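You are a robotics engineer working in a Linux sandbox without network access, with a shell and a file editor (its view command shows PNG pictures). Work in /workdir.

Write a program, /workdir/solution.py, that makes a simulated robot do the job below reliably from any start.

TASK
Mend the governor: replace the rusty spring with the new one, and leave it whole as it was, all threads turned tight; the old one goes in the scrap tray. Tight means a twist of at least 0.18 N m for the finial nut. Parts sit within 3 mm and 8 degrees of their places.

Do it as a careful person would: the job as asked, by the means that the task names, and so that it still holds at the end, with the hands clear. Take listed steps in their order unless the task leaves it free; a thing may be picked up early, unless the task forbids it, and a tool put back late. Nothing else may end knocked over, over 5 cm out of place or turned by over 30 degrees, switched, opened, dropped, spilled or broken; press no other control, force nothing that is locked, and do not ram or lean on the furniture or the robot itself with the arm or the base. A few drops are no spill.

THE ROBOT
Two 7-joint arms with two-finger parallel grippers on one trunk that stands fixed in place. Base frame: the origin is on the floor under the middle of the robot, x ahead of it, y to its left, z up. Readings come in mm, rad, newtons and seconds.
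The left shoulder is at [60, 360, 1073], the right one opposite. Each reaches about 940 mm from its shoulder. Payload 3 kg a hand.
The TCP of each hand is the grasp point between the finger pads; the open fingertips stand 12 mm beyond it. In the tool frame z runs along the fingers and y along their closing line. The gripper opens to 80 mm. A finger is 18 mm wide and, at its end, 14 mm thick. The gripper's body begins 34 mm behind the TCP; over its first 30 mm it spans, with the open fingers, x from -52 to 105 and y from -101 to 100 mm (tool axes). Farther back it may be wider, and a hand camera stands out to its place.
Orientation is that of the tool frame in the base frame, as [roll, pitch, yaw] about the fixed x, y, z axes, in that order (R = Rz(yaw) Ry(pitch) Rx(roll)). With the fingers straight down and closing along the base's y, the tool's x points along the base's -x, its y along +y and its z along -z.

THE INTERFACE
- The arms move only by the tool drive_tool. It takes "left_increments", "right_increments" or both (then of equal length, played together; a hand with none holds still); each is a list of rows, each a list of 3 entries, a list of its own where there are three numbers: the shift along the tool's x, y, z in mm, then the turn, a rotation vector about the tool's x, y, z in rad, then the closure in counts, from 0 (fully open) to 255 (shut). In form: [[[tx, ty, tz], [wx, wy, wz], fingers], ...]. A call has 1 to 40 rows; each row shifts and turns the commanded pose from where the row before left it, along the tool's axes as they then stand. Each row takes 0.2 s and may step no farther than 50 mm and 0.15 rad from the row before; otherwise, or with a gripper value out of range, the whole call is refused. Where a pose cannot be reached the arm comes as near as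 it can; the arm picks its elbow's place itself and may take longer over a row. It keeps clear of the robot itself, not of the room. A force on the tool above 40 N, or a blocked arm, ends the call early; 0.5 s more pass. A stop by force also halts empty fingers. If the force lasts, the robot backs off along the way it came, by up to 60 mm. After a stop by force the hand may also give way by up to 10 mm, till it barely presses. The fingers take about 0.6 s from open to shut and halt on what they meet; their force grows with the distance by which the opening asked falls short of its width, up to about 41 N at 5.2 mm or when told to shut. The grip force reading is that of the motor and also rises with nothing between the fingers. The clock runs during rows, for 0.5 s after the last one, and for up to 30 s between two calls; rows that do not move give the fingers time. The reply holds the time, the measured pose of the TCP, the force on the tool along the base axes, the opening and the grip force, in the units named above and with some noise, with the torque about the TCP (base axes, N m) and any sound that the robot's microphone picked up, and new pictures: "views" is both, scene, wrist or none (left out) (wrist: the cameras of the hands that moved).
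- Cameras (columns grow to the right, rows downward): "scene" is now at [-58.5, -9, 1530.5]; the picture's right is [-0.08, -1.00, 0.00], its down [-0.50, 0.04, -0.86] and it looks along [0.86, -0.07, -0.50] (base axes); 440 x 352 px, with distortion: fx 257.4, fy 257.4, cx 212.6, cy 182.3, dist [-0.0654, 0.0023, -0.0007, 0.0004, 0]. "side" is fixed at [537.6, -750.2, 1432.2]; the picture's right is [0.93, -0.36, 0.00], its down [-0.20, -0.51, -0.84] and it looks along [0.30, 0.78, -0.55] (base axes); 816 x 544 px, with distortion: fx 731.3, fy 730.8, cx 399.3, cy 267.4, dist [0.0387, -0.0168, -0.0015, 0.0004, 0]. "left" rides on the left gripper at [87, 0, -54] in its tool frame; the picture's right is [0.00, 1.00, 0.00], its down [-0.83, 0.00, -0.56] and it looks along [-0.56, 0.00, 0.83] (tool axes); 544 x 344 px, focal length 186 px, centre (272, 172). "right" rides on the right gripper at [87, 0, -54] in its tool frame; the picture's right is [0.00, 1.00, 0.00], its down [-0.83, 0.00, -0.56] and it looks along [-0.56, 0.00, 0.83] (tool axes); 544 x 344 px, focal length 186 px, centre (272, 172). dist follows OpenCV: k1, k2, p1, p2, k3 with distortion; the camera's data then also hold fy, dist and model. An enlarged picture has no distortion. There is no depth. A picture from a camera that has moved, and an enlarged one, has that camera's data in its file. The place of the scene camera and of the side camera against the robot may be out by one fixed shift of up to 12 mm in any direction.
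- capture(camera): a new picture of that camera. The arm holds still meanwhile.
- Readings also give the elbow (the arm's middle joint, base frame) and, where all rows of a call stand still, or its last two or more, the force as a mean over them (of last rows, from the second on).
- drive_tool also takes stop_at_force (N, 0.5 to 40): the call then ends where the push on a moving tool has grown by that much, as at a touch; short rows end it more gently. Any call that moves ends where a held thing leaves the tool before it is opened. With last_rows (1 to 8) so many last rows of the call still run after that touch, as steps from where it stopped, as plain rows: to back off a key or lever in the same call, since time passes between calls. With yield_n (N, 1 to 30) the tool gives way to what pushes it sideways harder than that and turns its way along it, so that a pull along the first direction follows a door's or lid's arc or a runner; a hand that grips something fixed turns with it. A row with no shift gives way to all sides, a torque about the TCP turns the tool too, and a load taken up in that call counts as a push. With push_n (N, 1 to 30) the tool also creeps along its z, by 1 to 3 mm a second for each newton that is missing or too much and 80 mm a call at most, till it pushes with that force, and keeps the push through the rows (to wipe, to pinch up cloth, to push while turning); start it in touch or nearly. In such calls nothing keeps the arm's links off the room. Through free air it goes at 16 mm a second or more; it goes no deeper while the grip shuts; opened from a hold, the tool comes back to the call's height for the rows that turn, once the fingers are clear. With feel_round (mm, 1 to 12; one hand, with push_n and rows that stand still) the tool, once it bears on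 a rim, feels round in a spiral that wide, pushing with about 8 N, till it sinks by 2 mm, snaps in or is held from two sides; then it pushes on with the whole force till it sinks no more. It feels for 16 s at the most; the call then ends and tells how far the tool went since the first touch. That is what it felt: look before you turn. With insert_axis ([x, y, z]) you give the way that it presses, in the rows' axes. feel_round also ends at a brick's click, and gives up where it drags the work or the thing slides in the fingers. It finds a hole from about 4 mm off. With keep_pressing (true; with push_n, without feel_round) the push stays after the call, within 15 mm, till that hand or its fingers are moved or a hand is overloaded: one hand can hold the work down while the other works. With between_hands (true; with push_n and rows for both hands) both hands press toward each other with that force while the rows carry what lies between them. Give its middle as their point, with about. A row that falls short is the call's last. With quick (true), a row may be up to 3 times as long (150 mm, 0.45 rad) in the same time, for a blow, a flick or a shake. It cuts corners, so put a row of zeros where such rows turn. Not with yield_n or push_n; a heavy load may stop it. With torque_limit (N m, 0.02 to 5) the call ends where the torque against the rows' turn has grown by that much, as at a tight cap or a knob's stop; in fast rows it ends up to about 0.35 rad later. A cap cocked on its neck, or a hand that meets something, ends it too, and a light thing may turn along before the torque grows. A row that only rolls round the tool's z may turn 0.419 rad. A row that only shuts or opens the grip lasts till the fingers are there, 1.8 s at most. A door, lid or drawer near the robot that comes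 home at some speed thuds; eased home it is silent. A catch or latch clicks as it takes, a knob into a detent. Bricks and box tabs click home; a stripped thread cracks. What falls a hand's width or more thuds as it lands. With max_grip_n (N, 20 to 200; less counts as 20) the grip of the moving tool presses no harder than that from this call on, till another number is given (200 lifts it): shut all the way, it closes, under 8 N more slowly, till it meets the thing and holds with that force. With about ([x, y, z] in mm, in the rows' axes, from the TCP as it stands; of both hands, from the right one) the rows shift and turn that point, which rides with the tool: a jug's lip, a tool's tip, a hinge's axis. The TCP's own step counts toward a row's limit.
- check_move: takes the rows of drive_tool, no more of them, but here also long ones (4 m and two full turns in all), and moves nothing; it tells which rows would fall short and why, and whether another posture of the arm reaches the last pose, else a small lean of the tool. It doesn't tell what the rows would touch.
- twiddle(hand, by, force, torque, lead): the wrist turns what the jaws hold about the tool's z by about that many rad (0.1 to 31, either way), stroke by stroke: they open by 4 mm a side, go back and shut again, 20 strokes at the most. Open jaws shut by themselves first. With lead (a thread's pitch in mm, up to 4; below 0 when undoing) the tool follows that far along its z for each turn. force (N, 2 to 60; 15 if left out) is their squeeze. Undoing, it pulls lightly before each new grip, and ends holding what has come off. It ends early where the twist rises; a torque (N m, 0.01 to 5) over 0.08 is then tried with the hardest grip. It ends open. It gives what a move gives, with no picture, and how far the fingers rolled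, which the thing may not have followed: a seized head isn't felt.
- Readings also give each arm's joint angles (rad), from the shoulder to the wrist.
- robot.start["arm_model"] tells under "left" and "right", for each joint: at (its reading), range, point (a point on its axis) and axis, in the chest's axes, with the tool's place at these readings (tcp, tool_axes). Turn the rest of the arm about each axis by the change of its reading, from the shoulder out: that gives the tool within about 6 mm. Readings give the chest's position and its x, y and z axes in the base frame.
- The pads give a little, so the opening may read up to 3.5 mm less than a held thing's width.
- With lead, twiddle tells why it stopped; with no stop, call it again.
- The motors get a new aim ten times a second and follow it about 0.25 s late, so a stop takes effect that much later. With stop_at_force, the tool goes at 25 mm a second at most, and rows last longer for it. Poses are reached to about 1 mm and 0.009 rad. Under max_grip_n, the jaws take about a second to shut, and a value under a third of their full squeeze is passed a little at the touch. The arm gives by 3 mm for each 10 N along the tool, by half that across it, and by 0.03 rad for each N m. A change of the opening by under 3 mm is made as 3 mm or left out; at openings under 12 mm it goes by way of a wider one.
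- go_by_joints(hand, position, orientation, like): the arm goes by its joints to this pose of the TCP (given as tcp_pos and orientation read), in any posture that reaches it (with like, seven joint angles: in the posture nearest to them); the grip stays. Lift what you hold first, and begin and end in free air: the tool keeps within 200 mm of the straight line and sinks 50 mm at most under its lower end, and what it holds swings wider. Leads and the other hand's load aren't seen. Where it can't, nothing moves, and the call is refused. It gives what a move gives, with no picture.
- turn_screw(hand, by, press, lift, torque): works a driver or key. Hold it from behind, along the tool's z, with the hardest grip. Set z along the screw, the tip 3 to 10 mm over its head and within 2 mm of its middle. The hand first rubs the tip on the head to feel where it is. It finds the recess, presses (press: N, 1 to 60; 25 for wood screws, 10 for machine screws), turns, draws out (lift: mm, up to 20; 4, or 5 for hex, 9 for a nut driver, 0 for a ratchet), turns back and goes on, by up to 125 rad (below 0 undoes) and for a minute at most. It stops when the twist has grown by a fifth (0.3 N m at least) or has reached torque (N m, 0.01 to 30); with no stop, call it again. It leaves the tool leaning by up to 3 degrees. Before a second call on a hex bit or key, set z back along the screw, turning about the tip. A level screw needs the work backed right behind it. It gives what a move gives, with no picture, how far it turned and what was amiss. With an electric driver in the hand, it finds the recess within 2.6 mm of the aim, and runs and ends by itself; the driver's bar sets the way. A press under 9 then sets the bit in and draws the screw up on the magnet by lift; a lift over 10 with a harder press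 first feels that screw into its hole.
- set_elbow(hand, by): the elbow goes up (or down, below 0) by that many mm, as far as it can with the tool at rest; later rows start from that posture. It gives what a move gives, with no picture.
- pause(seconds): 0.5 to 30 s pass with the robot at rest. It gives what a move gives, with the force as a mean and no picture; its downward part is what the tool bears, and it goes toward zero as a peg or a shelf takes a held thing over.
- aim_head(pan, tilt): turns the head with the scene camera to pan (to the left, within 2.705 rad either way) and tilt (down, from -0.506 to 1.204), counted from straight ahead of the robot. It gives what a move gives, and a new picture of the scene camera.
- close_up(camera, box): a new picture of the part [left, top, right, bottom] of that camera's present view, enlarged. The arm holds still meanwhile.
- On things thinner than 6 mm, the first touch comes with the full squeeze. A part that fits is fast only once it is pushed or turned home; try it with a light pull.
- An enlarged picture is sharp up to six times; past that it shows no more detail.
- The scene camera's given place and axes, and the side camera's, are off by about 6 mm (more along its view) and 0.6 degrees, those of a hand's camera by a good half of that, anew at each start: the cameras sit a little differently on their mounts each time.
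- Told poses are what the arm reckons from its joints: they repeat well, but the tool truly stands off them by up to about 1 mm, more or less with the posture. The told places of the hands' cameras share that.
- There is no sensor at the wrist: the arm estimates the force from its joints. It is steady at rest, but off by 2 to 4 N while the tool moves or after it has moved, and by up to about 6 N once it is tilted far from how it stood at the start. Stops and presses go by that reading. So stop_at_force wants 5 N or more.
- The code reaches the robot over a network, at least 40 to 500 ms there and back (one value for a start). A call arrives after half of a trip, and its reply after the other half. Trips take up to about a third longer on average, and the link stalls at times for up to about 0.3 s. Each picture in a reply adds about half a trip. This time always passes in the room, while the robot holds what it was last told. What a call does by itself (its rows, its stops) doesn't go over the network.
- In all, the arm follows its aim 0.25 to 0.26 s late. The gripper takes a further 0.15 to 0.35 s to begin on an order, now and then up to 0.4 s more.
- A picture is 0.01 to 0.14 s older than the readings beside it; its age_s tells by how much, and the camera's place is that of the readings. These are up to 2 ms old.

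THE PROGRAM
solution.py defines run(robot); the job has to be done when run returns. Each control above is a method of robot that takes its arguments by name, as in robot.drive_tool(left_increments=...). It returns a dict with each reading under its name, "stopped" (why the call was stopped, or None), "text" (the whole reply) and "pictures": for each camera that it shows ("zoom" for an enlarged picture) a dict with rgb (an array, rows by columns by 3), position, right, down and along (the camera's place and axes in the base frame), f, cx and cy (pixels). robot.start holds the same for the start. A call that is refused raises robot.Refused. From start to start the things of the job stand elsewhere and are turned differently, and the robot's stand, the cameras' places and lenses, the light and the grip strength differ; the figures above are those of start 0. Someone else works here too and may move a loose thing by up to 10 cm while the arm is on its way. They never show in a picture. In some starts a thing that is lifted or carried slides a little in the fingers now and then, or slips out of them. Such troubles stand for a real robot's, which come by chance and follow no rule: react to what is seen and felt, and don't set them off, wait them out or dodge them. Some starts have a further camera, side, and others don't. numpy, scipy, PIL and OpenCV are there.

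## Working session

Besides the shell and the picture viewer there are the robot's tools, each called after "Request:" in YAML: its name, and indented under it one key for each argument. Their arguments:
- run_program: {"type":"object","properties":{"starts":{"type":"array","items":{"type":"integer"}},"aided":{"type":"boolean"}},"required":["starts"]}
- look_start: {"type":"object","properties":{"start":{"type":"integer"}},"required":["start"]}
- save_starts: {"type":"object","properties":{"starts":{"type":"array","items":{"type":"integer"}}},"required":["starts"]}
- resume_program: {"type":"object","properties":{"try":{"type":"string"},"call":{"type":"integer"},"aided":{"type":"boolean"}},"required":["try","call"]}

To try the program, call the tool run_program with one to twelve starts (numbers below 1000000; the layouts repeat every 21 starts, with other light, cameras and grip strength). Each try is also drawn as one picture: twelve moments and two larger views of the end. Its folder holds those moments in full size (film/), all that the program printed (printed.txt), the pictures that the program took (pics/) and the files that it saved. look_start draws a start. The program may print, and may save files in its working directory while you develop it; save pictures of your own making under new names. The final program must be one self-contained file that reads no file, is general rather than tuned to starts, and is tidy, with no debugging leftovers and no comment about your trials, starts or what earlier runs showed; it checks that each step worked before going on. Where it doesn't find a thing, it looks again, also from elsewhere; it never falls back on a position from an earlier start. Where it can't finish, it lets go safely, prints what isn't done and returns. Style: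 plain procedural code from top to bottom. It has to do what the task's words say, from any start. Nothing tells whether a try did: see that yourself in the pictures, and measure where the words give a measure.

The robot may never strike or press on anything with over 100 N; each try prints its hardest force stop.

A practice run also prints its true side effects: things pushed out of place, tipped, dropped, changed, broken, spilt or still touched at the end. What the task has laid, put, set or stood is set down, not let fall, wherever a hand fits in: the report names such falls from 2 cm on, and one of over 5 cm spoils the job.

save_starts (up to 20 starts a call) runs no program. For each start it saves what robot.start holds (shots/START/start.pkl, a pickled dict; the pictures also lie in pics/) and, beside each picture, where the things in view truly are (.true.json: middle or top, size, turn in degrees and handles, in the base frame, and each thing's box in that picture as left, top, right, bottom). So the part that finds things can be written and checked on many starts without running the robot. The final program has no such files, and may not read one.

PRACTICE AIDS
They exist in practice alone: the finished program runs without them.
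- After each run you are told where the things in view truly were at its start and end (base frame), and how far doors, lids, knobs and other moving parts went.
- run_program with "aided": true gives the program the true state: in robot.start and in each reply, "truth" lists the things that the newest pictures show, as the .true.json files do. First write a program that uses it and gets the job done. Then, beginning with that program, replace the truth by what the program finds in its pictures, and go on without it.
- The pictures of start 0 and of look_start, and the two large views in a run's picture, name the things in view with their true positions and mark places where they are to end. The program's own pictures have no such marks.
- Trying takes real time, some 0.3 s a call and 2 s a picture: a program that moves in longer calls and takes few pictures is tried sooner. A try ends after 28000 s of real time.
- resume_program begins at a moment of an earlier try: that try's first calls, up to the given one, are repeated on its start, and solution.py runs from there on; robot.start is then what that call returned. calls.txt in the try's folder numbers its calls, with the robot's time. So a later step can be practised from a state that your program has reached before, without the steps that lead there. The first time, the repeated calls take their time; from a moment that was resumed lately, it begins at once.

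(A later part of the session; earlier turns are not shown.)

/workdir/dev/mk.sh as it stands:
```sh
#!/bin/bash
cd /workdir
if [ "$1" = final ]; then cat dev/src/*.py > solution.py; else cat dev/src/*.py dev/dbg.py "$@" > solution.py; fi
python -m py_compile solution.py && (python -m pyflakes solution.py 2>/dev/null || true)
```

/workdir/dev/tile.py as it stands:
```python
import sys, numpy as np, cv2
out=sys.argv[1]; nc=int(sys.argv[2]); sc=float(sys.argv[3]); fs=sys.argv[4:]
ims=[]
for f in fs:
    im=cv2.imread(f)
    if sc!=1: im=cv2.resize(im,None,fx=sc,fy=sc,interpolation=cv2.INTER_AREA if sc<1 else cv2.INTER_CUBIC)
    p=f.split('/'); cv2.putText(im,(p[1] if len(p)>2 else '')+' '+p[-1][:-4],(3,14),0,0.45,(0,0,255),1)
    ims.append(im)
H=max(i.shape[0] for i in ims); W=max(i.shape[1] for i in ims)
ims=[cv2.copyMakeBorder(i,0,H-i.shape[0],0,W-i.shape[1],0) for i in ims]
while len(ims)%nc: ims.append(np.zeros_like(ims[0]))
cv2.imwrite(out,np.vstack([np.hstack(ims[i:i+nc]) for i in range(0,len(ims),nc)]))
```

```bash
cd /workdir && sed -n 1100,1640p solution.py
```

```text
def grip_of(tilt, height, back):
    """The hand's pose in the part's frame."""
    return hand_pose(UP * height, 0, tilt) @ pose_at(-back * UP)


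def grips_of(name):
    """The part's grips, first with the hand's camera on top, then with the hand turned over."""
    return [grip_of(*numbers) @ pose_at(turn=roll * UP) for roll, numbers in product((0, np.pi), THINGS[name].grips)]


def opening_for(name):
    return 2 * THINGS[name].radius + 15


def rise_from(job, pose):
    """How far a part has to go straight up from this pose to be free."""
    return job.bench + SPINDLE_TIP + 14 - pose[2, 3] if on_spindle(job, pose) else 30.0


def holds(job, name, poses, grip):
    """Those of the part's poses in which the hand can have it by this grip, the roomiest first."""
    gone = [other for other, pose in job.places.items()
            if on_spindle(job, pose) and THINGS[other].seat >= THINGS[name].seat]
    hands = [pose @ grip for pose in poses]
    return [poses[i] for i in ranked(job, hands, opening_for(name), solids(job, name, *gone), rise_from(job, poses[0]))]


def seats(job, name, grip):
    """The poses in which this grip lets the working hand seat the part; the nut is turned from above."""
    if job.hand != job.main or (name == "nut" and grip[2, 2] > -0.99):
        return []
    return holds(job, name, alike(name, seat_of(job, name)), grip)


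def can_roll(name, place):
    """Springs and sleeve roll when they lie, and either of their ends can then be the top."""
    return THINGS[name].rests == (0, 90) and tilt_of(place) > 60


def grasps(job, name, place, grips):
    """Yields the part's pose at this place with one of the grips that takes it there."""
    poses = alike(name, place)
    if can_roll(name, place):
        poses += alike(name, place @ pose_at(UP * THINGS[name].length, (np.pi, 0, 0)))
    for grip in grips:
        for pose in holds(job, name, poses, grip)[:9:3]:
            yield pose, grip


def true_grasps(job, name):
    """Yields the grasps for the part where it is, those first with which it can be seated."""
    others = []
    for pose, grip in grasps(job, name, job.places[name], grips_of(name)):
        if seats(job, name, grip):
            yield pose, grip
        elif not on_spindle(job, pose):
            others.append((pose, grip))
    yield from others


def hands_at(point, opening):
    """Hand poses at the point with every heading, upright and leaning every way, and their fingertips' corners."""
    leans = np.vstack([(0, 0, 0)] + [ring(np.radians(lean), 0, 36) for lean in (8, 14, 20, 26, 32, 38, 44)])
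    hands = np.array([pose_at(point, lean) for lean in leans])[:, None] @ [
        hand_pose((0, 0, 0), heading, 0) for heading in range(0, 360, 15)]
    hands = hands.reshape(-1, 4, 4)
    corners = box_corners(finger_boxes(opening)[::2]).reshape(-1, 3)
    return hands, corners @ hands[:, :3, :3].transpose(0, 2, 1) + point


def rough_grasps(job, name):
    """Yields pinches from any side, the head by its highest ball; they serve only to move the part."""
    place = job.places[name]
    cores = carried(place, BALL_CENTRES if name == "head" else shape_of(name)[0][0].mean(0)[None])
    hands, tips = hands_at(cores[cores[:, 2].argmax()], WIDE)
    back = np.maximum((tips[..., 2].min(1) - lowest_of(name, place) - 2.5) / hands[:, 2, 2], 0)
    usable = (back < 10) & (np.abs(hands[:, 2, 1]) < 0.45) & (not on_spindle(job, place))
    if name == "head":
        usable &= np.abs(hands[:, :3, 1] @ place[:3, 2]) < 0.4
    for aside in (0, 5, -5) if usable.any() else ():
        near = [hand @ pose_at((aside, 0, -distance)) for hand, distance in zip(hands[usable], back[usable])]
        for i in ranked(job, near, WIDE, solids(job), 30, -back[usable] / 8)[:15:3]:
            yield place, np.linalg.inv(place) @ near[i]


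def ways_to_room(job, name):
    """Free ways for the part over the bench, the roomiest first: direction, length, and whether it can then be taken.

    A part that can roll goes only along its axis or across it.
    """
    place, things = job.places[name], solids(job, name)
    solid, middle = solid_of(name, place), middle_of(name, place)
    ways = carried(pose_at(turn=UP * bearing(place[:3, 2])), ring(1, 0, 4 if can_roll(name, place) else 12))
    cells, rated = bench_cells(job), []
    for length, forward in product((90, 55, 30, 15), ways):
        shift = length * forward
        gaps = [gap_between(solid + [*forward * part, 0], things) for part in np.arange(length, 10, -10)]
        bare = job.bare.ravel()[np.linalg.norm(cells - middle - shift, axis=2).argmin()]
        if min(gaps) > -1 and (bare > 25 or length < 40):
            there = SimpleNamespace(**{**vars(job), "places": {**job.places, name: shifted(place, shift)}})
            helps = next(chain(true_grasps(there, name), rough_grasps(there, name)), None) is not None
            rated.append((min(gaps[0], 40) + 15 * forward @ toward_shoulder(job, middle), forward, length, helps))
    return [entry[1:] for entry in sorted(rated, key=lambda entry: -entry[0])]


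def poses_behind(job, name, forward):
    """The poses that the shut hand can take just behind the part, as low as may be."""
    place = job.places[name]
    solid, (hands, tips) = solid_of(name, place), hands_at(middle_of(name, place), 0)
    offsets = np.column_stack([-12 * hands[:, :2, 2], lowest_of(name, place) - tips[..., 2].min(1)])
    behind = (solid[:, :3] @ forward - solid[:, 3]).min() - 3.5 - ((tips + offsets[:, None]) @ forward).max(1)
    offsets += np.outer(behind, forward)
    for height in (3, 6):
        poses = [shifted(hand, offset + height * UP) for hand, offset in zip(hands, offsets)]
        order = ranked(job, poses, 0, solids(job, name), 30)
        if order:
            break
    return [poses[i] for i in order]


def pushes(job, name):
    """Yields the shut hand's first and last pose for a push, and whether it is a flick.

    Where the hand can't follow a part that rolls to a better place, a short, rising flick sets it
    rolling, if need be with a swing of the wrist.
    """
    place, things, ways = job.places[name], solids(job, name), ways_to_room(job, name)
    rolling = [forward for forward, length, _ in ways
               if length == 30 and can_roll(name, place) and abs(forward @ place[:3, 2]) < 0.1
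               and np.linalg.norm(middle_of(name, place) + 180 * forward - job.stand[:3, 3]) < 210]
    flicks = sorted(product(range(15, 24), (0, 0.05, 0.13)), key=lambda flick: 60 * flick[1] - flick[0])
    strokes = [(forward, 4 + length, 0, 0) for forward, length, helps in ways if helps]
    strokes += [(forward, run, run, swing) for run, swing in flicks for forward in rolling]
    strokes += [(forward, 4 + length, 0, 0) for forward, length, helps in ways if not helps]
    starts_for = cache(lambda *forward: poses_behind(job, name, np.array(forward)))
    for forward, run, climb, swing in strokes:
        starts = starts_for(*forward)
        ends = [pose_at(start[:3, 3] + run * forward + climb * UP, swing * np.cross(forward, UP))
                @ shifted(start, -start[:3, 3]) for start in starts]
        for i in ranked(job, ends, 0, things, 30)[:20] if starts else ():
            if all(ranked(job, [pose], 0, things, 30) for pose in way(starts[i], ends[i], 15)):
                yield starts[i], ends[i], climb > 0
                break


def parking_spots(job, name):
    """Bare spots near the governor, the best first.

    They leave room for the head and round the new spring, and lie apart from those that this part has had.
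    """
    cells, bare = bench_cells(job)[::4, ::4].reshape(-1, 3), job.bare[::4, ::4].ravel()
    size = 38 if name == "head" else 14
    distance = np.linalg.norm(cells - job.stand[:3, 3], axis=1)
    usable = (bare > size + 4) & (distance > 75) & (distance < 200)
    cells, bare, distance = cells[usable], bare[usable] - size, distance[usable]
    taken, wanted = solids(job, name), [job.tall, balls_at(job.tried_spots, 40)]
    if name == "nut" and on_spindle(job, job.places.get("head", job.stand)):
        wanted += [balls_at(spot + 20 * UP, 45) for spot in parking_spots(job, "head")[:1]]
    if not on_spindle(job, job.places.get("new spring", seat_of(job, "new spring"))):
        room = lattice([-20, 20], np.arange(-90, 91, 30), [-60, -110, -160, -210])
        wanted += [balls_at(carried(pose @ grip, room), 25)
                   for pose, grip in islice(true_grasps(job, "new spring"), 1)]
    free, spare = (np.array([gap_between(balls_at(cell + 20 * UP, size), balls) for cell in cells])
                   for balls in (taken, np.vstack(wanted)))
    reach = np.linalg.norm((cells - job.arms[job.main].points[0])[:, :2], axis=1)
    merit = (np.minimum(bare, 30) + np.minimum(free, 45) + 2 * np.minimum(spare, 20)
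             - 0.1 * distance - 0.3 * np.maximum(np.abs(reach - 600) - 80, 0))
    return [cells[i] for i in np.argsort(-merit) if free[i] > 8]


def leavings(job, name, spot, tilt):
    """The poses in which the held part can be let down on the spot, tilted away from the hand."""
    grip = np.linalg.inv(job.in_hand)
    hanging = [resting(name, spot + 4 * UP, heading, np.copysign(tilt, grip[0, 2])) for heading in range(0, 360, 10)]
    return [shifted(pose, -4 * UP) for pose in holds(job, name, hanging, grip)[:4:3]]


def parking_poses(job, name):
    """Yields poses in which to leave the held part, as upright as can be.

    First come those from which it can be seated, then those from which it can be set more upright.
    """
    hand, part, spots = job.hand, THINGS[name], parking_spots(job, name)
    tilts = [tilt_of(held_pose(job))] if job.rough else [0, part.lean / 2, part.lean, *part.rests[1:]]
    take_arm(job, job.main)
    seating = [grip for grip in grips_of(name) if seats(job, name, grip)]
    take_arm(job, hand)
    for aim, tilt, spot in product(("seat", "right", None), tilts, spots[:40:2] + spots[40:200:8]):
        grips = seating if aim == "seat" else [grip_of(*numbers) for numbers in part.grips if numbers[0] < tilt + 5]
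        for pose in leavings(job, name, spot, tilt):
            settled = pose if tilt > part.lean else resting(name, spot, np.degrees(bearing(pose[:3, 0])), 0)
            take_arm(job, job.main)
            useful = aim is None or next(grasps(job, name, settled, grips), None)
            take_arm(job, hand)
            if useful:
                yield pose


def tray_poses(job, name):
    """Yields poses in the middle of the tray, the part leaning no more than the hand needs."""
    for tilt in (14, 30, 50, 90):
        yield from leavings(job, name, job.places["tray"][:3, 3] + 4 * UP, tilt)


# ---------------------------------------------------------------- handling the parts

def held_pose(job):
    return tool_pose(job) @ job.in_hand


def holding(job):
    """Tells whether the part is still between the fingers; if it is gone, they open."""
    if job.held:
        width = reading(job, "grip_width")
        if not (12 < width < WIDE - 4 if job.rough else abs(width - 2 * THINGS[job.held].radius) < 4):
            print(f"The {job.held} is not in the fingers.")
            job.held, job.lost_over_spindle = None, np.linalg.norm((held_pose(job) - job.stand)[:2, 3]) < 40
            set_opening(job, WIDE if job.rough else 40)
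    return job.held is not None


def hover_for(job, hand):
    """Where the hand waits before and after this pose: back along its fingers or, for lack of room, above it."""
    back = hand @ pose_at(-HOVER * UP)
    return back if ranked(job, [back], float(reading(job, "grip_width")), solids(job), 1) else shifted(hand, HOVER * UP)


def back_off(job):
    move_straight(job, hover_for(job, tool_pose(job)), 12)


def let_go(job):
    """Opens and backs off. A part that was let go leaning has to be found anew, any other is looked at."""
    name, pose, job.held = job.held, held_pose(job), None
    set_opening(job, opening_for(name))
    back_off(job)
    job.lost_over_spindle = on_spindle(job, pose)
    if tilt_of(pose) < 6 and not job.rough:
        job.places[name] = pose
        confirm(job, name)


def spin_to_middle(job):
    """The turn of the upright hand that brings its wrist to the middle of its range."""
    return (job.arm.limits[6].mean() - reading(job, "joint angles")[6]) * np.sign(job.arm.axes[6, 2])


def turn_nut(job, angle, **options):
    """Turns the nut down (up, if below 0) by this angle at most, the hand keeping level with it.

    Ends holding it, and tells whether the twist stopped it.
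    """
    height, turned = held_pose(job)[2, 3] - job.bench, 0.0
    for _ in range(8):
        reply = call(job, "twiddle", hand=job.hand, by=min(max(angle, -12.5), 12.5),
                     lead=PITCH if angle > 0 else -PITCH, **options)
        if reading(job, "grip_width") < 2 * THINGS["nut"].radius + 3:
            break
        job.arm.closure = closure_for(opening_for("nut"))
        turned += reply["fingers rolled"]
        foot = np.clip(height - turned * PITCH / (2 * np.pi), THINGS["nut"].seat, THINGS["nut"].seat + THREAD)
        grip, spin = grip_of(*THINGS["nut"].grips[0]), spin_to_middle(job)
        level = pose_at(job.stand[:3, 3] + foot * UP, UP * (spin_of(tool_pose(job)) + spin)) @ grip
        drive(job, rows_along(job, way(tool_pose(job), level, 5, spin)))
        lift_elbow(job)
        job.in_hand = np.linalg.inv(grip)
        if reply["stopped"] or turned / angle > 0.9:
            break
    set_opening(job, 0)
    return "torque" in (reply["stopped"] or "")


def nudge(job, name):
    """Pushes a part that no hand can take toward more room; either way it then has to be found anew."""
    for _ in able_arms(job, pushes, name) if not on_spindle(job, job.places[name]) else ():
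        shape_hand(job, 0)
        for start, end, flick in islice(pushes(job, name), 6):
            if travel(job, shifted(start, 30 * UP), start):
                if not move_straight(job, start, 4, stop_at_force=8):
                    drive(job, rows_along(job, [start, end] if flick else way(start, end, 6)))
                move_straight(job, shifted(tool_pose(job), 30 * UP + 0.1 * (start - end)[:3, 3]))
                del job.places[name]
                job.lost_over_spindle = False
                return
    job.misses, job.lost_over_spindle = job.misses + 1, on_spindle(job, job.places.pop(name))
    if job.misses > 3:
        raise RuntimeError(f"neither hand finds a way to the {name}")


def approach(job, name):
    """Brings a hand to hover before the part and returns the grip; after misses it passes over the best."""
    for job.rough, ways, opening in ((False, true_grasps, opening_for(name)), (True, rough_grasps, WIDE)):
        for _ in able_arms(job, ways, name):
            if job.hand == job.helper and not learn_eye(job, name):
                return None
            shape_hand(job, opening)
            choices = islice(ways(job, name), 15)
            for pose, grip in chain(list(islice(choices, job.misses + 1))[::-1], choices):
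                if travel(job, hover_for(job, pose @ grip), pose @ grip):
                    job.places[name] = pose
                    return grip
    nudge(job, name)
    return None


def heed_clutter(job, name, pose):
    """The fingers were stopped short of the part: whatever else was seen lying round it counts as solid from now on."""
    known = np.vstack([solids(job), solid_of(name, pose)])
    around = job.clutter[np.linalg.norm(job.clutter[:, :3] - middle_of(name, pose), axis=1) < 70]
    job.tall = np.vstack([job.tall, *[ball for ball in around if gap_between(ball[None], known) > 3]])


def pick(job, name):
    """Tries to take the part and to lift it free; a nut on its thread is unscrewed first."""
    unwind(job)
    grip = approach(job, name)
    if grip is None:
        return
    if not on_spindle(job, job.places[name]) and not confirm(job, name):
        job.misses += 1
        return
    move_straight(job, hover_for(job, job.places[name] @ grip))
    pose = job.places.pop(name)
    move_straight(job, pose @ grip, 6, stop_at_force=8)
    miss = (np.linalg.inv(tool_pose(job)) @ pose @ grip)[:3, 3]
    if np.linalg.norm(miss) < 4:
        set_opening(job, 0)
        job.held, job.in_hand = name, shifted(np.linalg.inv(grip), miss * [1, 0, 1])
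    elif job.misses:
        heed_clutter(job, name, pose)
    if not holding(job):
        job.misses, job.lost_over_spindle = job.misses + 1, on_spindle(job, pose)
        back_off(job)
        return
    if name == "nut" and on_spindle(job, pose) and (job.misses or height_over_seat(job, name, pose) < THREAD - 2):
        turn_nut(job, -65, force=22)
    goal = pose[2, 3] + rise_from(job, pose)
    for _ in range(3):
        if not holding(job) or not rise(job, goal - held_pose(job)[2, 3], stride=10, stop_at_force=15):
            return
    job.misses += 1
    if holding(job):
        let_go(job)


def check_grip(job):
    """Looks how the part sits between the fingers, and tells whether that is much as it was."""
    tool, pose = tool_pose(job), held_pose(job)
    views = [look(job, middle_of(job.held, pose), 20 + span_of(job.held))]
    seen, found = best_pose(job.held, views, [pose], [1.5, 0, 1.5, 0, 0.05, 0], tool[:3, :3])
    if found < SURE:
        swivels = [tool @ pose_at(turn=(0, angle, 0)) @ job.in_hand for angle in np.linspace(-0.8, 0.8, 9)]
        swivelled, better = best_pose(job.held, views, swivels, [2, 0, 2, 0, 0.15, 0], tool[:3, :3])
        if better > SURE + 0.2:
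            seen, found = swivelled, better
    if found < SURE - 0.15:
        return True
    job.in_hand = np.linalg.inv(tool) @ seen
    return seen[:3, 2] @ pose[:3, 2] > 0.99


def carry(job, goals):
    """Brings the held part over the first of these poses that it can reach, and returns that one."""
    for goal in islice(goals, 12):
        above, grip = shifted(goal, UP * rise_from(job, goal)), np.linalg.inv(job.in_hand)
        arrived = travel(job, above @ grip, goal @ grip)
        if not holding(job) or (arrived and not job.rough and not check_grip(job)):
            return None
        if arrived:
            move_straight(job, above @ np.linalg.inv(job.in_hand))
            return goal if holding(job) else None
    return None


def lower(job, goal):
    """Lets the held part down till it bears on something; returns how high over the goal it is then."""
    for _ in range(3):
        before = held_pose(job)[2, 3] - goal[2, 3]
        rise(job, -before - 4, stride=3, stop_at_force=6)
        after = held_pose(job)[2, 3] - goal[2, 3]
        if not holding(job) or after < 2 or before - after < 2:
            break
    return after


def set_down(job, goals):
    """Sets the held part down at one of these poses; where something is in the way, it notes that."""
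    goal = carry(job, goals)
    if goal is None:
        return
    job.tried_spots.append(goal[:3, 3])
    height = lower(job, goal)
    if holding(job) and height > (25 if job.rough else 8):
        job.bare = np.minimum(job.bare, np.linalg.norm((bench_cells(job) - goal[:3, 3])[..., :2], axis=2) - 20)
        rise(job, 30)
    elif holding(job):
        let_go(job)


def feel_for_hole(job):
    down = tool_pose(job)[:3, :3].T @ -UP
    drive(job, [[[0, 0, 0], [0, 0, 0], job.arm.closure]] * 3, push_n=8, feel_round=4, insert_axis=down.tolist())


def tighten(job):
    """Starts the gripped nut under a light press, screws it down and gives it a last, firmer turn.

    Tells whether it then stands the twist.
    """
    rolls = [-0.15] * int(spin_to_middle(job) / 0.15) + [0.15] * 15
    drive(job, [[[0, 0, 0], [0, 0, roll], job.arm.closure] for roll in rolls], push_n=6)
    for _ in range(3):
        for angle, force, torque in ((52, 22, TWIST), (0.6, 60, 1.4 * TWIST), (0.3, 60, TWIST)):
            stands = holding(job) and turn_nut(job, angle, force=force, torque=torque)
        if stands:
            break
    return stands


def put_on_spindle(job, name):
    """Lets the held part down the spindle to its seat, or the nut onto its thread and screws it down."""
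    goal = carry(job, seats(job, name, np.linalg.inv(job.in_hand))[::2])
    if goal is None:
        return
    if name == "nut":
        goal = shifted(goal, UP * THREAD)
    for _ in range(5):
        height = lower(job, goal)
        if height < 1.5 or not holding(job):
            break
        feel_for_hole(job)
        if held_pose(job)[2, 3] > goal[2, 3] + height - 1 or not on_spindle(job, held_pose(job)):
            break
    off = (held_pose(job) - goal)[:3, 3]
    if holding(job) and (off[2] > (2 if name == "nut" else 8) or np.linalg.norm(off[:2]) > 6):
        rise(job, rise_from(job, goal) - off[2], stride=10, stop_at_force=15)
        return
    if holding(job) and name == "nut":
        job.tight = tighten(job)
    if holding(job):
        let_go(job)


def put_in_tray(job, name):
    confirm_tray(job)
    if holding(job):
        set_down(job, tray_poses(job, name))


def has_arrived(job, name, target):
    pose = job.places[name]
    if target == "bench":
        return not on_spindle(job, pose)
    if target == "tray":
        local = carried(np.linalg.inv(job.places["tray"]), middle_of(name, pose))
        return (np.abs(local) < TRAY - [10, 10, 0]).all()
    turn = np.degrees(bearing(pose[:3, 0]) - bearing(seat_of(job, name)[:3, 0]))
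    if not on_spindle(job, pose) or (name == "head" and abs(wrapped(turn, 120)) > 4.5):
        return False
    height = abs(height_over_seat(job, name, pose))
    return height < 3 and job.tight if name == "nut" else height < 4.5


def bring(job, name, target):
    """Gets the part to the bench, the tray or the spindle. If its grip doesn't serve, it is put down and taken anew."""
    job.misses, job.tried_spots, tries = 0, [], 0
    for _ in range(30):
        if not holding(job):
            if name not in job.places:
                change_arm(job, job.main)
                find(job, name)
            if has_arrived(job, name, target):
                return
            pick(job, name)
            tries = 3 if job.rough else 0
        elif target == "tray" and tries < 3:
            put_in_tray(job, name)
            tries += 1
        elif target == "spindle" and tries < 3 and seats(job, name, np.linalg.inv(job.in_hand)):
            put_on_spindle(job, name)
            tries += 1
        else:
            set_down(job, parking_poses(job, name))
    raise RuntimeError(f"the {name} doesn't get to the {target}")


def give_up(job):
    """Sets down what the hand still holds: on a bare spot, or else right where it is."""
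    if holding(job):
        set_down(job, parking_poses(job, job.held))
    if holding(job):
        lower(job, job.stand)
    if holding(job):
        let_go(job)


# ---------------------------------------------------------------- the job

def new_job(robot):
    """All that the program knows. The survey adds the bench's height, its map and the choice of arms."""
    hands = ("left", "right")
    return SimpleNamespace(
        robot=robot, readings=robot.start,
        arms={hand: arm_model(robot.start, hand) for hand in hands},
        eyes={hand: eye_of(robot.start, hand) for hand in hands},
        stand=pose_at(),                # the pose of the governor's foot
        places={},                      # the poses of the things that are known and not held
        tall=np.zeros((0, 4)),          # balls that cover what else rises from the bench
        clutter=np.zeros((0, 4)),       # and what lies low on it
        held=None, in_hand=None,        # the part between the fingers, and its pose in the tool frame
        rough=False,                    # that part is only pinched
        lost_over_spindle=False,        # a part that is sought may have stayed on the spindle
        tight=False,                    # the nut has stood the twist
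        tried_spots=[], misses=0, knocks=0)


def run(robot):
    job = new_job(robot)
    steps = [("nut", "bench"), ("head", "bench"), ("sleeve", "bench"), ("rusty spring", "tray"),
             ("new spring", "spindle"), ("sleeve", "spindle"), ("head", "spindle"), ("nut", "spindle")]
    try:
        views = find_governor(job)
        find(job, "tray", views)
        find(job, "new spring", views)
        while steps:
            bring(job, *steps[0])
            del steps[0]
        # Someone may have moved the tray or the old spring meanwhile.
        steps.append(("rusty spring", "tray"))
        confirm_tray(job)
        find(job, "rusty spring")
        bring(job, *steps[0])
        print("The governor is mended.")
    except (RuntimeError, robot.Refused) as trouble:
        print(f"Stopped: {trouble}. Not done:", ", ".join(f"{name} to the {target}" for name, target in steps))
        give_up(job)
    rest_arm(job)
```

View /workdir/runs/076_start1010/film.png

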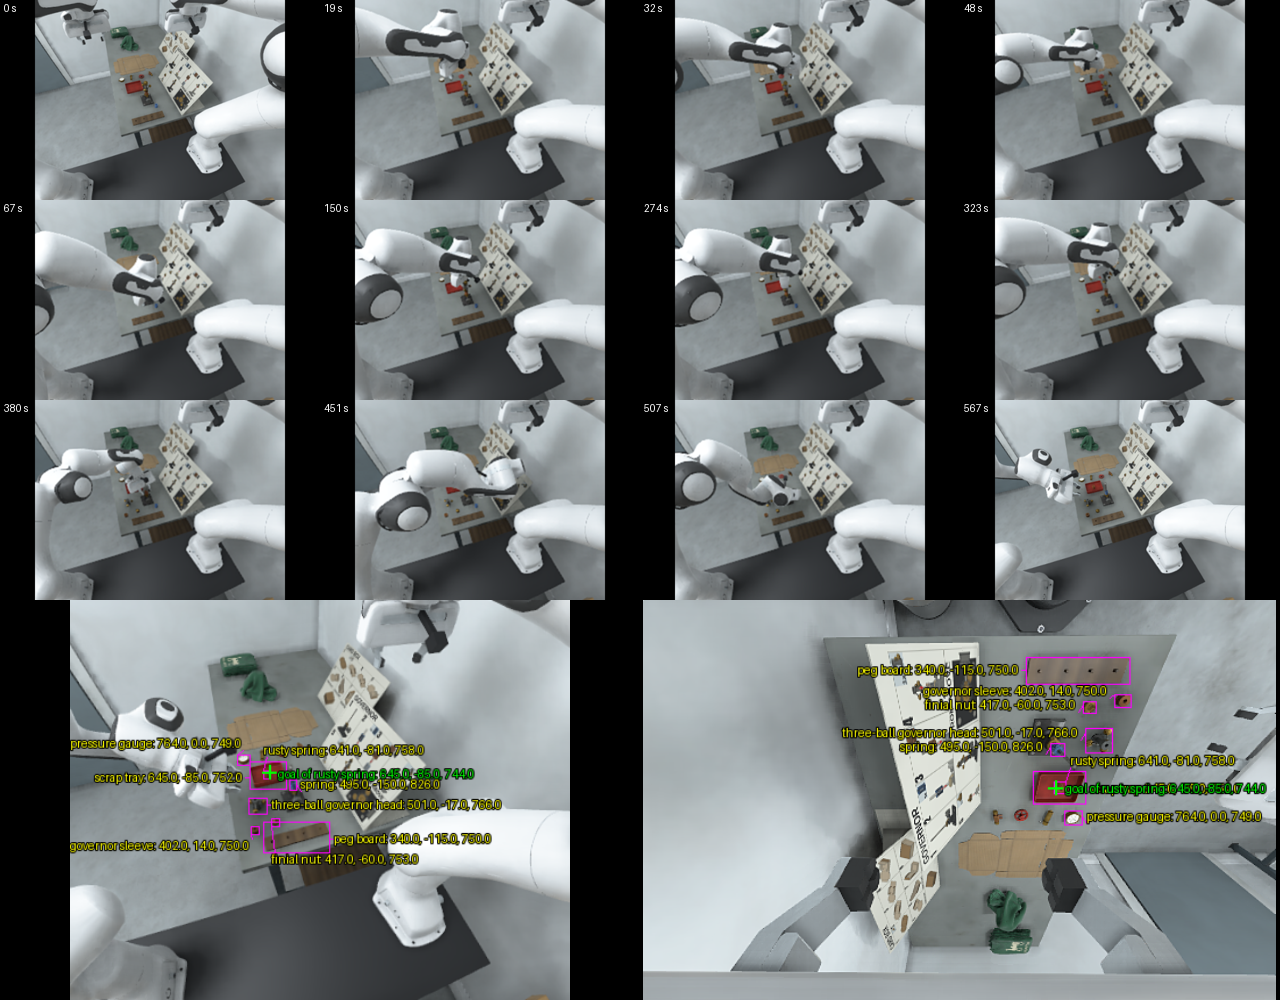

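```bash
cd /workdir && cut -c1-210 runs/076_start1010/calls.txt | sed -n '130,210p'; ls runs/076_start1010/pics | tail -60 | tr '\n' ' '; ls dev; cat dev/dbg.py
```

```text
130 411.2 s drive_tool
131 411.6 s check_move
132 413.3 s drive_tool
133 416.7 s drive_tool
134 417.1 s capture
135 417.6 s check_move
136 421.2 s drive_tool
137 421.5 s capture
138 422.1 s check_move
139 425.6 s drive_tool
140 426.0 s capture
141 426.5 s check_move
142 429.9 s drive_tool
143 430.3 s capture
144 431.2 s check_move
145 434.7 s drive_tool
146 435.1 s close_up
147 435.9 s check_move
148 441.0 s drive_tool
149 441.4 s close_up
150 442.9 s drive_tool
151 444.6 s set_elbow
152 445.1 s check_move
153 447.1 s drive_tool
154 450.6 s drive_tool
155 453.2 s drive_tool
156 453.6 s close_up
157 454.9 s drive_tool
158 457.5 s drive_tool
159 458.7 s drive_tool
160 460.7 s drive_tool
161 461.7 s check_move
162 463.7 s drive_tool
163 468.6 s drive_tool
164 468.9 s close_up
165 470.2 s drive_tool
166 472.3 s drive_tool
167 473.7 s drive_tool
168 481.1 s drive_tool
169 482.6 s drive_tool
170 504.3 s drive_tool
171 505.9 s drive_tool
172 507.4 s drive_tool
173 509.1 s drive_tool
174 509.5 s close_up
175 511.5 s drive_tool
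176 512.1 s check_move
177 517.0 s drive_tool
178 518.5 s drive_tool
179 518.8 s close_up
180 520.1 s drive_tool
181 522.9 s drive_tool
182 524.3 s drive_tool
183 526.4 s drive_tool
184 528.5 s set_elbow
185 529.6 s check_move
186 531.1 s drive_tool
187 532.7 s drive_tool
188 533.9 s set_elbow
189 535.4 s set_elbow
190 537.0 s set_elbow
191 538.5 s set_elbow
192 540.2 s set_elbow
193 541.7 s set_elbow
194 543.2 s set_elbow
195 544.8 s set_elbow
196 546.5 s set_elbow
197 548.0 s set_elbow
198 549.5 s set_elbow
199 551.1 s set_elbow
200 552.7 s set_elbow
201 554.2 s set_elbow
202 555.7 s set_elbow
203 557.3 s set_elbow
204 559.0 s set_elbow
205 566.8 s drive_tool
022_left.json 022_left.png 023_zoom.json 023_zoom.png 027_left.json 027_left.png 029_left.json 029_left.png 030_zoom.json 030_zoom.png 034_zoom.json 034_zoom.png 037_zoom.json 037_zoom.png 041_zoom.json 041_zoom.png 045_zoom.json 045_zoom.png 052_zoom.json 052_zoom.png 060_zoom.json 060_zoom.png 086_zoom.json 086_zoom.png 092_zoom.json 092_zoom.png 105_zoom.json 105_zoom.png 110_zoom.json 110_zoom.png 124_zoom.json 124_zoom.png 129_zoom.json 129_zoom.png 141_zoom.json 141_zoom.png 144_zoom.json 144_zoom.png 149_zoom.json 149_zoom.png 157_left.json 157_left.png 160_left.json 160_left.png 164_left.json 164_left.png 167_left.json 167_left.png 170_zoom.json 170_zoom.png 173_zoom.json 173_zoom.png 181_zoom.json 181_zoom.png 189_zoom.json 189_zoom.png 201_zoom.json 201_zoom.png 206_zoom.json 206_zoom.png col.py
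dbg.py
drops.py
fake.py
grid.py
ik0.py
last.sh
lib0.py
list.py
mk.sh
mont.py
off.py
pre.py
s1.py
show.sh
src
src_v0
src_v1
src_v2
src_v3
src_v4
src_v5
src_v6
src_v7
src_v8
src_v9
t1.py
t10.py
t11.py
t2.py
t3.py
t4.py
t5.py
t6.py
t7.py
t8.py
t9.py
t_315.py
t_315b.py
t_84.py
t_bare.py
t_cf.py
t_cf2.py
t_coarse.py
t_conf.py
t_dim.py
t_dims.py
t_dump.py
t_eye.py
t_fits.py
t_flip.py
t_follow.py
t_gov.py
t_hand.py
t_headset.py
t_inhand.py
t_l0.py
t_lost.py
t_lost2.py
t_lying.py
t_lying2.py
t_lying3.py
t_map.py
t_off.py
t_one.py
t_opt.py
t_opt2.py
t_ortho.py
t_plan.py
t_push.py
t_push2.py
t_push3.py
t_push4.py
t_push5.py
t_rough.py
t_s0.py
t_search.py
t_search2.py
t_search3.py
t_self.py
t_self2.py
t_sunk.py
t_sw.py
t_swing.py
t_tilts.py
t_tip.py
t_why.py
tile.py
vis.py
x_base.py
x_flick.py
x_flick2.py


# ================= development logging (not part of the final program)
import time as _time, pickle as _pickle
np.set_printoptions(precision=1, suppress=True, linewidth=200)
_D = SimpleNamespace(truth={}, n=0, log=open('log.txt', 'w'), job=None, depth=0)
_TN = {'new spring': 'spring', 'rusty spring': 'rusty spring', 'sleeve': 'governor sleeve', 'head': 'three-ball governor head', 'nut': 'finial nut', 'tray': 'scrap tray'}
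def _log(*a):
    t = _D.job.readings.get('t', 0) if _D.job else 0
    print(f"{t:6.1f} #{_D.calls:3d}", '  ' * _D.depth, *a, file=_D.log, flush=True)
_D.calls = 0
_call = call
def call(job, control, **kw):
    _D.job = job
    r = _call(job, control, **kw); _D.calls += 1
    if r.get('truth'):
        tr = r['truth']; tr = tr['things'] if isinstance(tr, dict) and 'things' in tr else tr
        _D.truth = {t['name']: t for t in tr}
    if r.get('stopped') or control in ('twiddle', 'set_elbow', 'go_by_joints') or 'feel_round' in kw or 'heard' in r.get('text', '') or 'sound' in r.get('text', ''):
        extra = [l for l in r['text'].split('\n') if not l.startswith(('left_', 'right_', 't:', 'chest', 'head', 'left joints', 'right joints'))]
        _log('  >', control, {k: v for k, v in kw.items() if 'increments' not in k and k != 'insert_axis'}, 'tcp', reading(job, 'tcp_pos'), 'w', reading(job, 'grip_width'), 'F', reading(job, 'contact_force'), '|', ' '.join(extra).replace('the force on the tool changed by as much as was asked', 'touch').replace('; the commanded pose is now the measured one', '')[:300], reading(job, 'elbow') if control == 'set_elbow' else f"Mz {reading(job, 'moment')[2]:.2f}" if 'torque_limit' in kw else '')
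    return r
_within = within_reach
def within_reach(job, poses):
    real = job.robot; got = {}
    def cm(**k):
        got.update(real.check_move(**k)); return got
    job.robot = SimpleNamespace(check_move=cm)
    try: ok = _within(job, poses)
    finally: job.robot = real
    _D.calls += 1
    if not ok: _log('  check_move: short', poses[-1][:3, 3], len(poses), 'top', round(max(p[2, 3] for p in poses)), got.get('text', '').split('(', 1)[-1][:110])
    return ok
_best = best_pose
def best_pose(name, views, guesses, spread, axes=np.eye(3)):
    pose, found = _best(name, views, guesses, spread, axes)
    t = _D.truth.get(_TN[name]); m = middle_of(name, pose); ex = ''
    if t and 'centre' in t: ex = f"| err {m - np.array(t['centre'])} true tilt {t.get('tilt')} yaw {t.get('yaw')}"
    _D.n += 1
    _log(f"  fit{_D.n} {name} found {found:.2f} mid {m} tilt {np.degrees(np.arccos(np.clip(pose[2,2],-1,1))):.1f} moved {m - middle_of(name, guesses[0])}", ex)
    ims = []
    for v in views:
        im = np.ascontiguousarray((np.clip(v.rgb, 0, 1) * 255).astype(np.uint8)[:, :, ::-1])
        pts, _ = outline(sight(v, THINGS[name].colour, *shape_of(name)), pose)
        for p in pixels(v, carried(pose, pts)): cv2.circle(im, (int(round(p[0] * 16)), int(round(p[1] * 16))), 12, (0, 255, 0), -1, cv2.LINE_AA, 4)
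        cv2.putText(im, f"{_D.n} {name} {found:.2f}", (5, 25), 0, 0.8, (0, 255, 255), 2); ims.append(cv2.copyMakeBorder(im, 0, max(0, 400 - im.shape[0]), 0, 0, 0)[:400])
    if ims: cv2.imwrite(f'fit{_D.n:02d}.jpg', np.hstack(ims))
    _pickle.dump(dict(name=name, views=[SimpleNamespace(**{**vars(v), 'rgb': (np.clip(v.rgb, 0, 1.27) * 200).astype(np.uint8)}) for v in views], guesses=guesses, spread=spread, axes=axes, truth=t, pose=pose), open(f'fit{_D.n:02d}.pkl', 'wb'))
    return pose, found
def _wrap(fname, show=None):
    f = globals()[fname]
    def g(job, *a, **k):
        _D.job = job; t0 = _time.process_time()
        _log(fname, *[x for x in a if isinstance(x, (str, int))]); _D.depth += 1
        try: r = f(job, *a, **k)
        finally: _D.depth -= 1
        if show: _log('  =', fname, show(job, r), f'cpu {_time.process_time() - t0:.1f}')
        return r
    globals()[fname] = g
def _hp(job):
    T = tool_pose(job); return f"tcp {T[:3,3]} tilt {np.degrees(np.arccos(np.clip(-T[2,2],-1,1))):.0f} head {np.degrees(spin_of(T)):.0f} q {np.array2string(reading(job,'joint angles'),precision=2)} w {reading(job,'grip_width')} g {reading(job,'grip_force')}"
_wrap('survey', lambda job, r: f"{job.hand} stand {job.stand[:3,3]} yaw {np.degrees(bearing(job.stand[:3,0])):.1f} mount {job.eyes[job.hand].mount[:3,3]}")
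_wrap('pick', lambda job, r: f"held {job.held} " + _hp(job))
_wrap('carry', lambda job, r: (f"goal {r[:3,3]} " if r is not None else 'None ') + _hp(job))
_wrap('lower', lambda job, r: f"{r:.1f}")
_wrap('tighten', lambda job, r: r)
for _f in ('bring', 'find', 'set_down', 'put_on_spindle', 'put_in_tray', 'nudge', 'give_up'): _wrap(_f)
_travel = travel
def _dump(job, tag, **more):
    _D.m = getattr(_D, 'm', 0) + 1
    if _D.m < 12: _pickle.dump(dict(job=SimpleNamespace(**{**{k: v for k, v in vars(job).items() if k != 'robot'}, 'readings': {k: v for k, v in job.readings.items() if k != 'pictures'}}), **more), open(f'dump{_D.m:02d}_{tag}.pkl', 'wb'))
    return _D.m
def travel(job, goal, *a):
    ok = _travel(job, goal, *a)
    if not ok: _log('  travel failed to', goal[:3, 3], 'dump', _dump(job, 'travel', goal=goal), _hp(job))
    e = reading(job, 'elbow')
    if abs(e[1]) > 490: _log('  elbow out', e)
    return ok
_bring = bring
def bring(job, *a):
    if a == ('nut', 'bench'): _dump(job, 'ready')
    try: return _bring(job, *a)
    except Exception:
        _D.m = min(getattr(_D, 'm', 0), 10); _dump(job, 'fail'); raise

_pushes = pushes
def pushes(job, name):
    for s, e, f in _pushes(job, name):
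        _log('  push', (e - s)[:3, 3], 'swing', round(Rotation.from_matrix(e[:3, :3] @ s[:3, :3].T).magnitude(), 2), 'start', s[:3, 3], 'spin', round(np.degrees(spin_of(s)))); yield s, e, f
```

```bash
cd /workdir && cp solution.py dev/final_v9.py && dev/mk.sh && cat dev/show.sh dev/last.sh; ls runs/076_start1010
```

```text
#!/bin/bash
# show.sh run from_pattern n : compact log
sed -e 's/the commanded pose now lies on the row.s line, as far along as the tool got//' -e "s/{'hand': '[a-z]*', /{/" -e 's/ q \[[^]]*\]//' -e 's/ cpu [0-9.]*$//' -e 's/stopped in row/row/' /workdir/runs/$1/log.txt | awk -v a="$2" -v b="$3" '{n=$0; sub(/^ *[0-9.]+ #/,"",n); n=n+0; if (n>=a && n<=b) print}' | cut -c1-${4:-220}
#!/bin/bash
# usage: last.sh n_pics cols scale
cd /workdir; date; D=$(ls -d runs/* | tail -1); tail -1 $D/calls.txt; python3 dev/tile.py v/a.png $2 $3 $(ls $D/pics/*.png | tail -$1)
calls.txt
film
film.png
pics
printed.txt
solution.py
```

Request:
run_program:
  starts: [1010,1008]
  aided: true

```text
start 1010: the program ran to its end; ended at 1035 s after 359 calls; force stops 0; side effects: none; picture: runs/077_start1010/film.png
truly, at the start (base frame, mm): spring middle [413.0, -196.0, 754.0], turned 47.0 degrees; governor sleeve middle [495.0, -150.0, 850.0], turned -180.0 degrees; three-ball governor head middle [495.0, -155.0, 886.0], turned -180.0 degrees; finial nut middle [495.0, -150.0, 925.0], turned -180.0 degrees; rusty spring middle [495.0, -150.0, 826.0], turned -180.0 degrees; scrap tray top [645.0, -85.0, 744.0], turned -180.0 degrees; leaflet middle [502.0, -423.0, 873.0], turned -177.0 degrees
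truly, at the end (base frame, mm): spring middle [496.0, -150.0, 826.0], turned -22.0 degrees; governor sleeve middle [496.0, -150.0, 850.0], turned -112.0 degrees; three-ball governor head middle [495.0, -155.0, 886.0], turned 178.0 degrees; finial nut middle [495.0, -150.0, 925.0], turned -123.0 degrees; rusty spring middle [639.0, -83.0, 758.0], turned 149.0 degrees; scrap tray top [645.0, -85.0, 744.0], turned -180.0 degrees
truly, parts that move: brown card box right side turns from 90 (shut) to 0 (open) degrees: 0 at the start, 0 to 0 on the way, 0 at the end; brown card box right back ear turns from 90 (shut) to 0 (open) degrees: 0 at the start, 0 to 0 on the way, 0 at the end; brown card box right front ear turns from 90 (shut) to 0 (open) degrees: -0 at the start, -0 to -0 on the way, -0 at the end; brown card box right lid wing turns from 90 (shut) to 0 (open) degrees: 0 at the start, 0 to 0 on the way, 0 at the end
The sleeve is not in the fingers.
The governor is mended.

start 1008: the program ran to its end; ended at 1390 s after 458 calls; force stops 0; side effects: none; picture: runs/077_start1008/film.png
truly, at the start (base frame, mm): spring middle [866.0, -128.0, 751.0], turned -88.0 degrees; governor sleeve middle [800.0, -155.0, 850.0], turned -90.0 degrees; three-ball governor head middle [805.0, -155.0, 886.0], turned -90.0 degrees; finial nut middle [800.0, -155.0, 925.0], turned -90.0 degrees; rusty spring middle [800.0, -155.0, 826.0], turned -90.0 degrees; scrap tray top [735.0, -5.0, 744.0], turned -90.0 degrees; peg board middle [765.0, -310.0, 750.0], turned -90.0 degrees
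truly, at the end (base frame, mm): spring middle [800.0, -155.0, 826.0], turned 126.0 degrees; governor sleeve middle [800.0, -155.0, 850.0], turned 62.0 degrees; three-ball governor head middle [806.0, -155.0, 886.0], turned -91.0 degrees; finial nut middle [800.0, -155.0, 925.0], turned -59.0 degrees; rusty spring middle [737.0, -19.0, 758.0], turned -9.0 degrees; scrap tray top [735.0, -5.0, 744.0], turned -90.0 degrees
truly, parts that move: brown card box right side turns from 90 (shut) to 0 (open) degrees: 0 at the start, 0 to 0 on the way, 0 at the end; brown card box right back ear turns from 90 (shut) to 0 (open) degrees: 0 at the start, 0 to 0 on the way, 0 at the end; brown card box right front ear turns from 90 (shut) to 0 (open) degrees: -0 at the start, -0 to -0 on the way, -0 at the end; brown card box right lid wing turns from 90 (shut) to 0 (open) degrees: 0 at the start, 0 to 0 on the way, 0 at the end; brown card box inner wall turns from 90 (shut) to 0 (open) degrees: 0 at the start, 0 to 0 on the way, 0 at the end; brown card box front wall turns from 90 (shut) to 0 (open) degrees: -0 at the start, -0 to -0 on the way, -0 at the end
The head is not in the fingers.
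The rusty spring is not in the fingers.
The governor is mended.
```

```bash
cd /workdir && cat > dev/x_probe.py <<'EOF'

def run(robot):
    import pickle
    s = {k: v for k, v in robot.start.items() if k != 'pictures'}
    r = robot.pause(seconds=0.5)
    print(r['text'])
    pickle.dump(dict(start=s, r={k: v for k, v in r.items() if k != 'pictures'}), open('state.pkl', 'wb'))
    robot.capture(camera='left'); robot.capture(camera='scene')
EOF
cat dev/x_probe.py > solution.py; ls runs/077_start1010 | grep -v '^fit' | tr '\n' ' '; dev/show.sh 077_start1010 150 215 230
```

```text
calls.txt dump01_ready.pkl dump02_travel.pkl film film.png log.txt pics printed.txt solution.py  448.3 #152        fit15 rusty spring found 1.00 mid [637.9 -83.  757.7] tilt 0.0 moved [-3.2  0.8  2.9] | err [-1.1 -0.  -0.3] true tilt 0 yaw 149.0
 448.3 #152        fit16 rusty spring found 0.49 mid [638.3 -83.  752.8] tilt 0.0 moved [0.5 0.1 0. ] | err [-0.7  0.  -5.2] true tilt 0 yaw 149.0
 448.3 #152        fit17 rusty spring found 0.98 mid [637.9 -83.  757.6] tilt 1.8 moved [ 0.   0.1 -0.1] | err [-1.1  0.  -0.4] true tilt 0 yaw 149.0
 448.3 #152  bring new spring spindle
 448.3 #152    pick new spring
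 463.9 #160        fit18 new spring found 0.88 mid [ 411.6 -195.8  752.8] tilt 0.0 moved [-0.1  0.3  0. ] | err [-1.4  0.2 -1.2] true tilt 0 yaw 47.0
 471.8 #164      = pick held new spring tcp [ 411.6 -195.8  794.2] tilt 50 head 51 w 21.3 g 39.6
 471.8 #164    put_on_spindle new spring
 471.8 #164      carry
 479.1 #168          fit19 new spring found 0.99 mid [ 493.3 -149.7  949.5] tilt 0.6 moved [-1.   0.4  0.7] | err [-0.7  0.3 -0.5] true tilt 0 yaw -24.0
 480.6 #169        = carry goal [ 494.1 -149.8  811.3] tcp [ 494.4 -150.7  960.1] tilt 50 head -20 w 21.3 g 40.4
 480.6 #169      lower
 485.4 #170          > drive_tool {'stop_at_force': 6} tcp [ 494.5 -150.8  907.9] w 21.3 F [ 1.4  0.7 -1. ] | row 19 (left hand): touch;  
 491.5 #171          > drive_tool {'stop_at_force': 6} tcp [ 494.7 -150.6  835.7] w 21.3 F [ 0.5 -0.1  1.5] | row 26 (left hand): touch;  
 491.5 #171        = lower 0.3
 494.6 #174        fit20 new spring found 0.80 mid [ 494.4 -150.1  825.6] tilt 0.0 moved [ 0.4 -0.3  0.5] | err [-0.6 -0.1 -0.4] true tilt 0 yaw -25.0
 494.6 #174  bring sleeve spindle
 494.6 #174    pick sleeve
 508.8 #180        fit21 sleeve found 0.97 mid [464.3 -71.2 749.9] tilt 0.1 moved [-0.   0.2 -0.1] | err [-1.7  0.8 -0.1] true tilt 0 yaw -89.0
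 516.7 #184      = pick held sleeve tcp [464.3 -71.6 788. ] tilt 0 head 100 w 25.1 g 40.0
 516.7 #184    set_down
 516.7 #184      carry
 527.9 #189          fit22 sleeve found 0.97 mid [403.9  11.7 778.5] tilt 1.6 moved [ 0.1 -0.3 -0.2] | err [-1.1  0.7 -0.5] true tilt 1 yaw -80.0
 529.5 #190        = carry goal [404.1  12.2 739.3] tcp [404.8  12.1 788.4] tilt 1 head 110 w 25.1 g 39.7
 529.5 #190      lower
 532.8 #191          > drive_tool {'stop_at_force': 6} tcp [405.2  11.5 757.8] w 25.1 F [-0.8  0.4 -1.1] | row 12 (left hand): touch;  
 532.8 #191        = lower 0.2
 536.0 #194        fit23 sleeve found 0.98 mid [404.6  11.6 749.5] tilt 0.2 moved [-0.5 -0.1 -0.1] | err [-1.4  0.6 -0.5] true tilt 0 yaw -80.0
 536.0 #194    pick sleeve
 547.4 #200        fit24 sleeve found 1.00 mid [404.8  11.5 749.5] tilt 0.2 moved [ 0.2 -0.1  0. ] | err [-1.2  0.5 -0.5] true tilt 0 yaw -80.0
 555.1 #204      = pick held sleeve tcp [404.2  11.8 789.1] tilt 48 head -100 w 25.1 g 39.9
 555.1 #204    put_on_spindle sleeve
 555.1 #204      carry
 556.9 #205          > set_elbow {'by': 19.77816891204884} tcp [404.4  11.5 790.1] w 25.1 F [ 1.2 -0.3 -0.9] |  [ 256.1  278.  1321.1]
 559.1 #207          > drive_tool {} tcp [404.5  11.9 867.9] w 0.0 F [2.  0.9 0.9] | heard: thud row 4 (left hand): the held thing left the tool 
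 559.1 #207          travel failed to [ 493.8 -149.9  954.7] dump 2 tcp [404.5  11.9 867.9] tilt 48 head -100 w 0.0 g 29.5
 560.6 #208        = carry None tcp [404.8  11.9 867.8] tilt 48 head -100 w 39.9 g 0.1
 560.6 #208    find sleeve
```

Request:
resume_program:
  try: "076_start1010"
  call: 187

```text
start 1010: the program ran to its end; ended at 535 s after 3 calls; force stops 0; side effects: none; picture: runs/078_start1010/film.png
truly, at the start (base frame, mm): spring middle [413.0, -196.0, 754.0], turned 47.0 degrees; governor sleeve middle [495.0, -150.0, 850.0], turned -180.0 degrees; three-ball governor head middle [495.0, -155.0, 886.0], turned -180.0 degrees; finial nut middle [495.0, -150.0, 925.0], turned -180.0 degrees; rusty spring middle [495.0, -150.0, 826.0], turned -180.0 degrees; scrap tray top [645.0, -85.0, 744.0], turned -180.0 degrees; leaflet middle [502.0, -423.0, 873.0], turned -177.0 degrees
truly, at the end (base frame, mm): spring middle [495.0, -150.0, 826.0], turned -32.0 degrees; governor sleeve middle [402.0, 14.0, 750.0], turned -163.0 degrees; three-ball governor head middle [501.0, -17.0, 766.0], turned -170.0 degrees; finial nut middle [417.0, -60.0, 753.0], turned -128.0 degrees; rusty spring middle [641.0, -81.0, 758.0], turned -38.0 degrees; scrap tray top [645.0, -85.0, 744.0], turned -180.0 degrees; peg board middle [340.0, -115.0, 750.0], turned -180.0 degrees; scrap tray middle [645.0, -85.0, 752.0], turned -180.0 degrees; pressure gauge middle [764.0, 0.0, 749.0], turned -172.0 degrees; steam whistle middle [764.0, -90.0, 749.0], turned 170.0 degrees; red handwheel middle [760.0, -175.0, 749.0], turned -180.0 degrees; leaflet middle [502.0, -423.0, 873.0], turned -177.0 degrees
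truly, parts that move: brown card box right side turns from 90 (shut) to 0 (open) degrees: 0 at the start, 0 to 0 on the way, 0 at the end; brown card box right back ear turns from 90 (shut) to 0 (open) degrees: 0 at the start, 0 to 0 on the way, 0 at the end; brown card box right front ear turns from 90 (shut) to 0 (open) degrees: -0 at the start, -0 to -0 on the way, -0 at the end; brown card box right lid wing turns from 90 (shut) to 0 (open) degrees: 0 at the start, 0 to 0 on the way, 0 at the end
t: 534.1
left_tcp_pos: [404.6, 22.6, 840.1]
left_orientation: [-3.131, -0.836, -1.754]
left_contact_force: [0.0, 0.6, 0.0]
left_mean force: [-0.02, 0.65, 0.06]
left_moment: [0.19, -0.07, -0.07]
left_grip_width: 39.9
left_grip_force: 0.1
left_joint angles: [-0.234, 0.782, 0.564, 2.194, -2.019, -0.503, -2.628]
left_elbow: [335.2, 380.0, 1247.9]
right_tcp_pos: [389.9, -379.7, 1262.7]
right_orientation: [-3.14, -0.002, 3.14]
right_contact_force: [-1.9, 0.2, -0.2]
right_mean force: [-2.14, 0.13, -0.07]
right_moment: [-0.05, 0.02, -0.02]
right_grip_width: 80.2
right_grip_force: 0.0
right_joint angles: [0.035, -0.689, -0.061, 2.213, -0.04, 1.62, -0.012]
right_elbow: [-77.0, -370.1, 1368.9]
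chest position: [-0.1, 0.2, 1072.9]
chest axes: [[1.0, 0.0, 0.0], [0.0, 1.0, 0.0], [0.0, 0.0, 1.0]]
head pan, tilt: [-0.314, 0.942]
```

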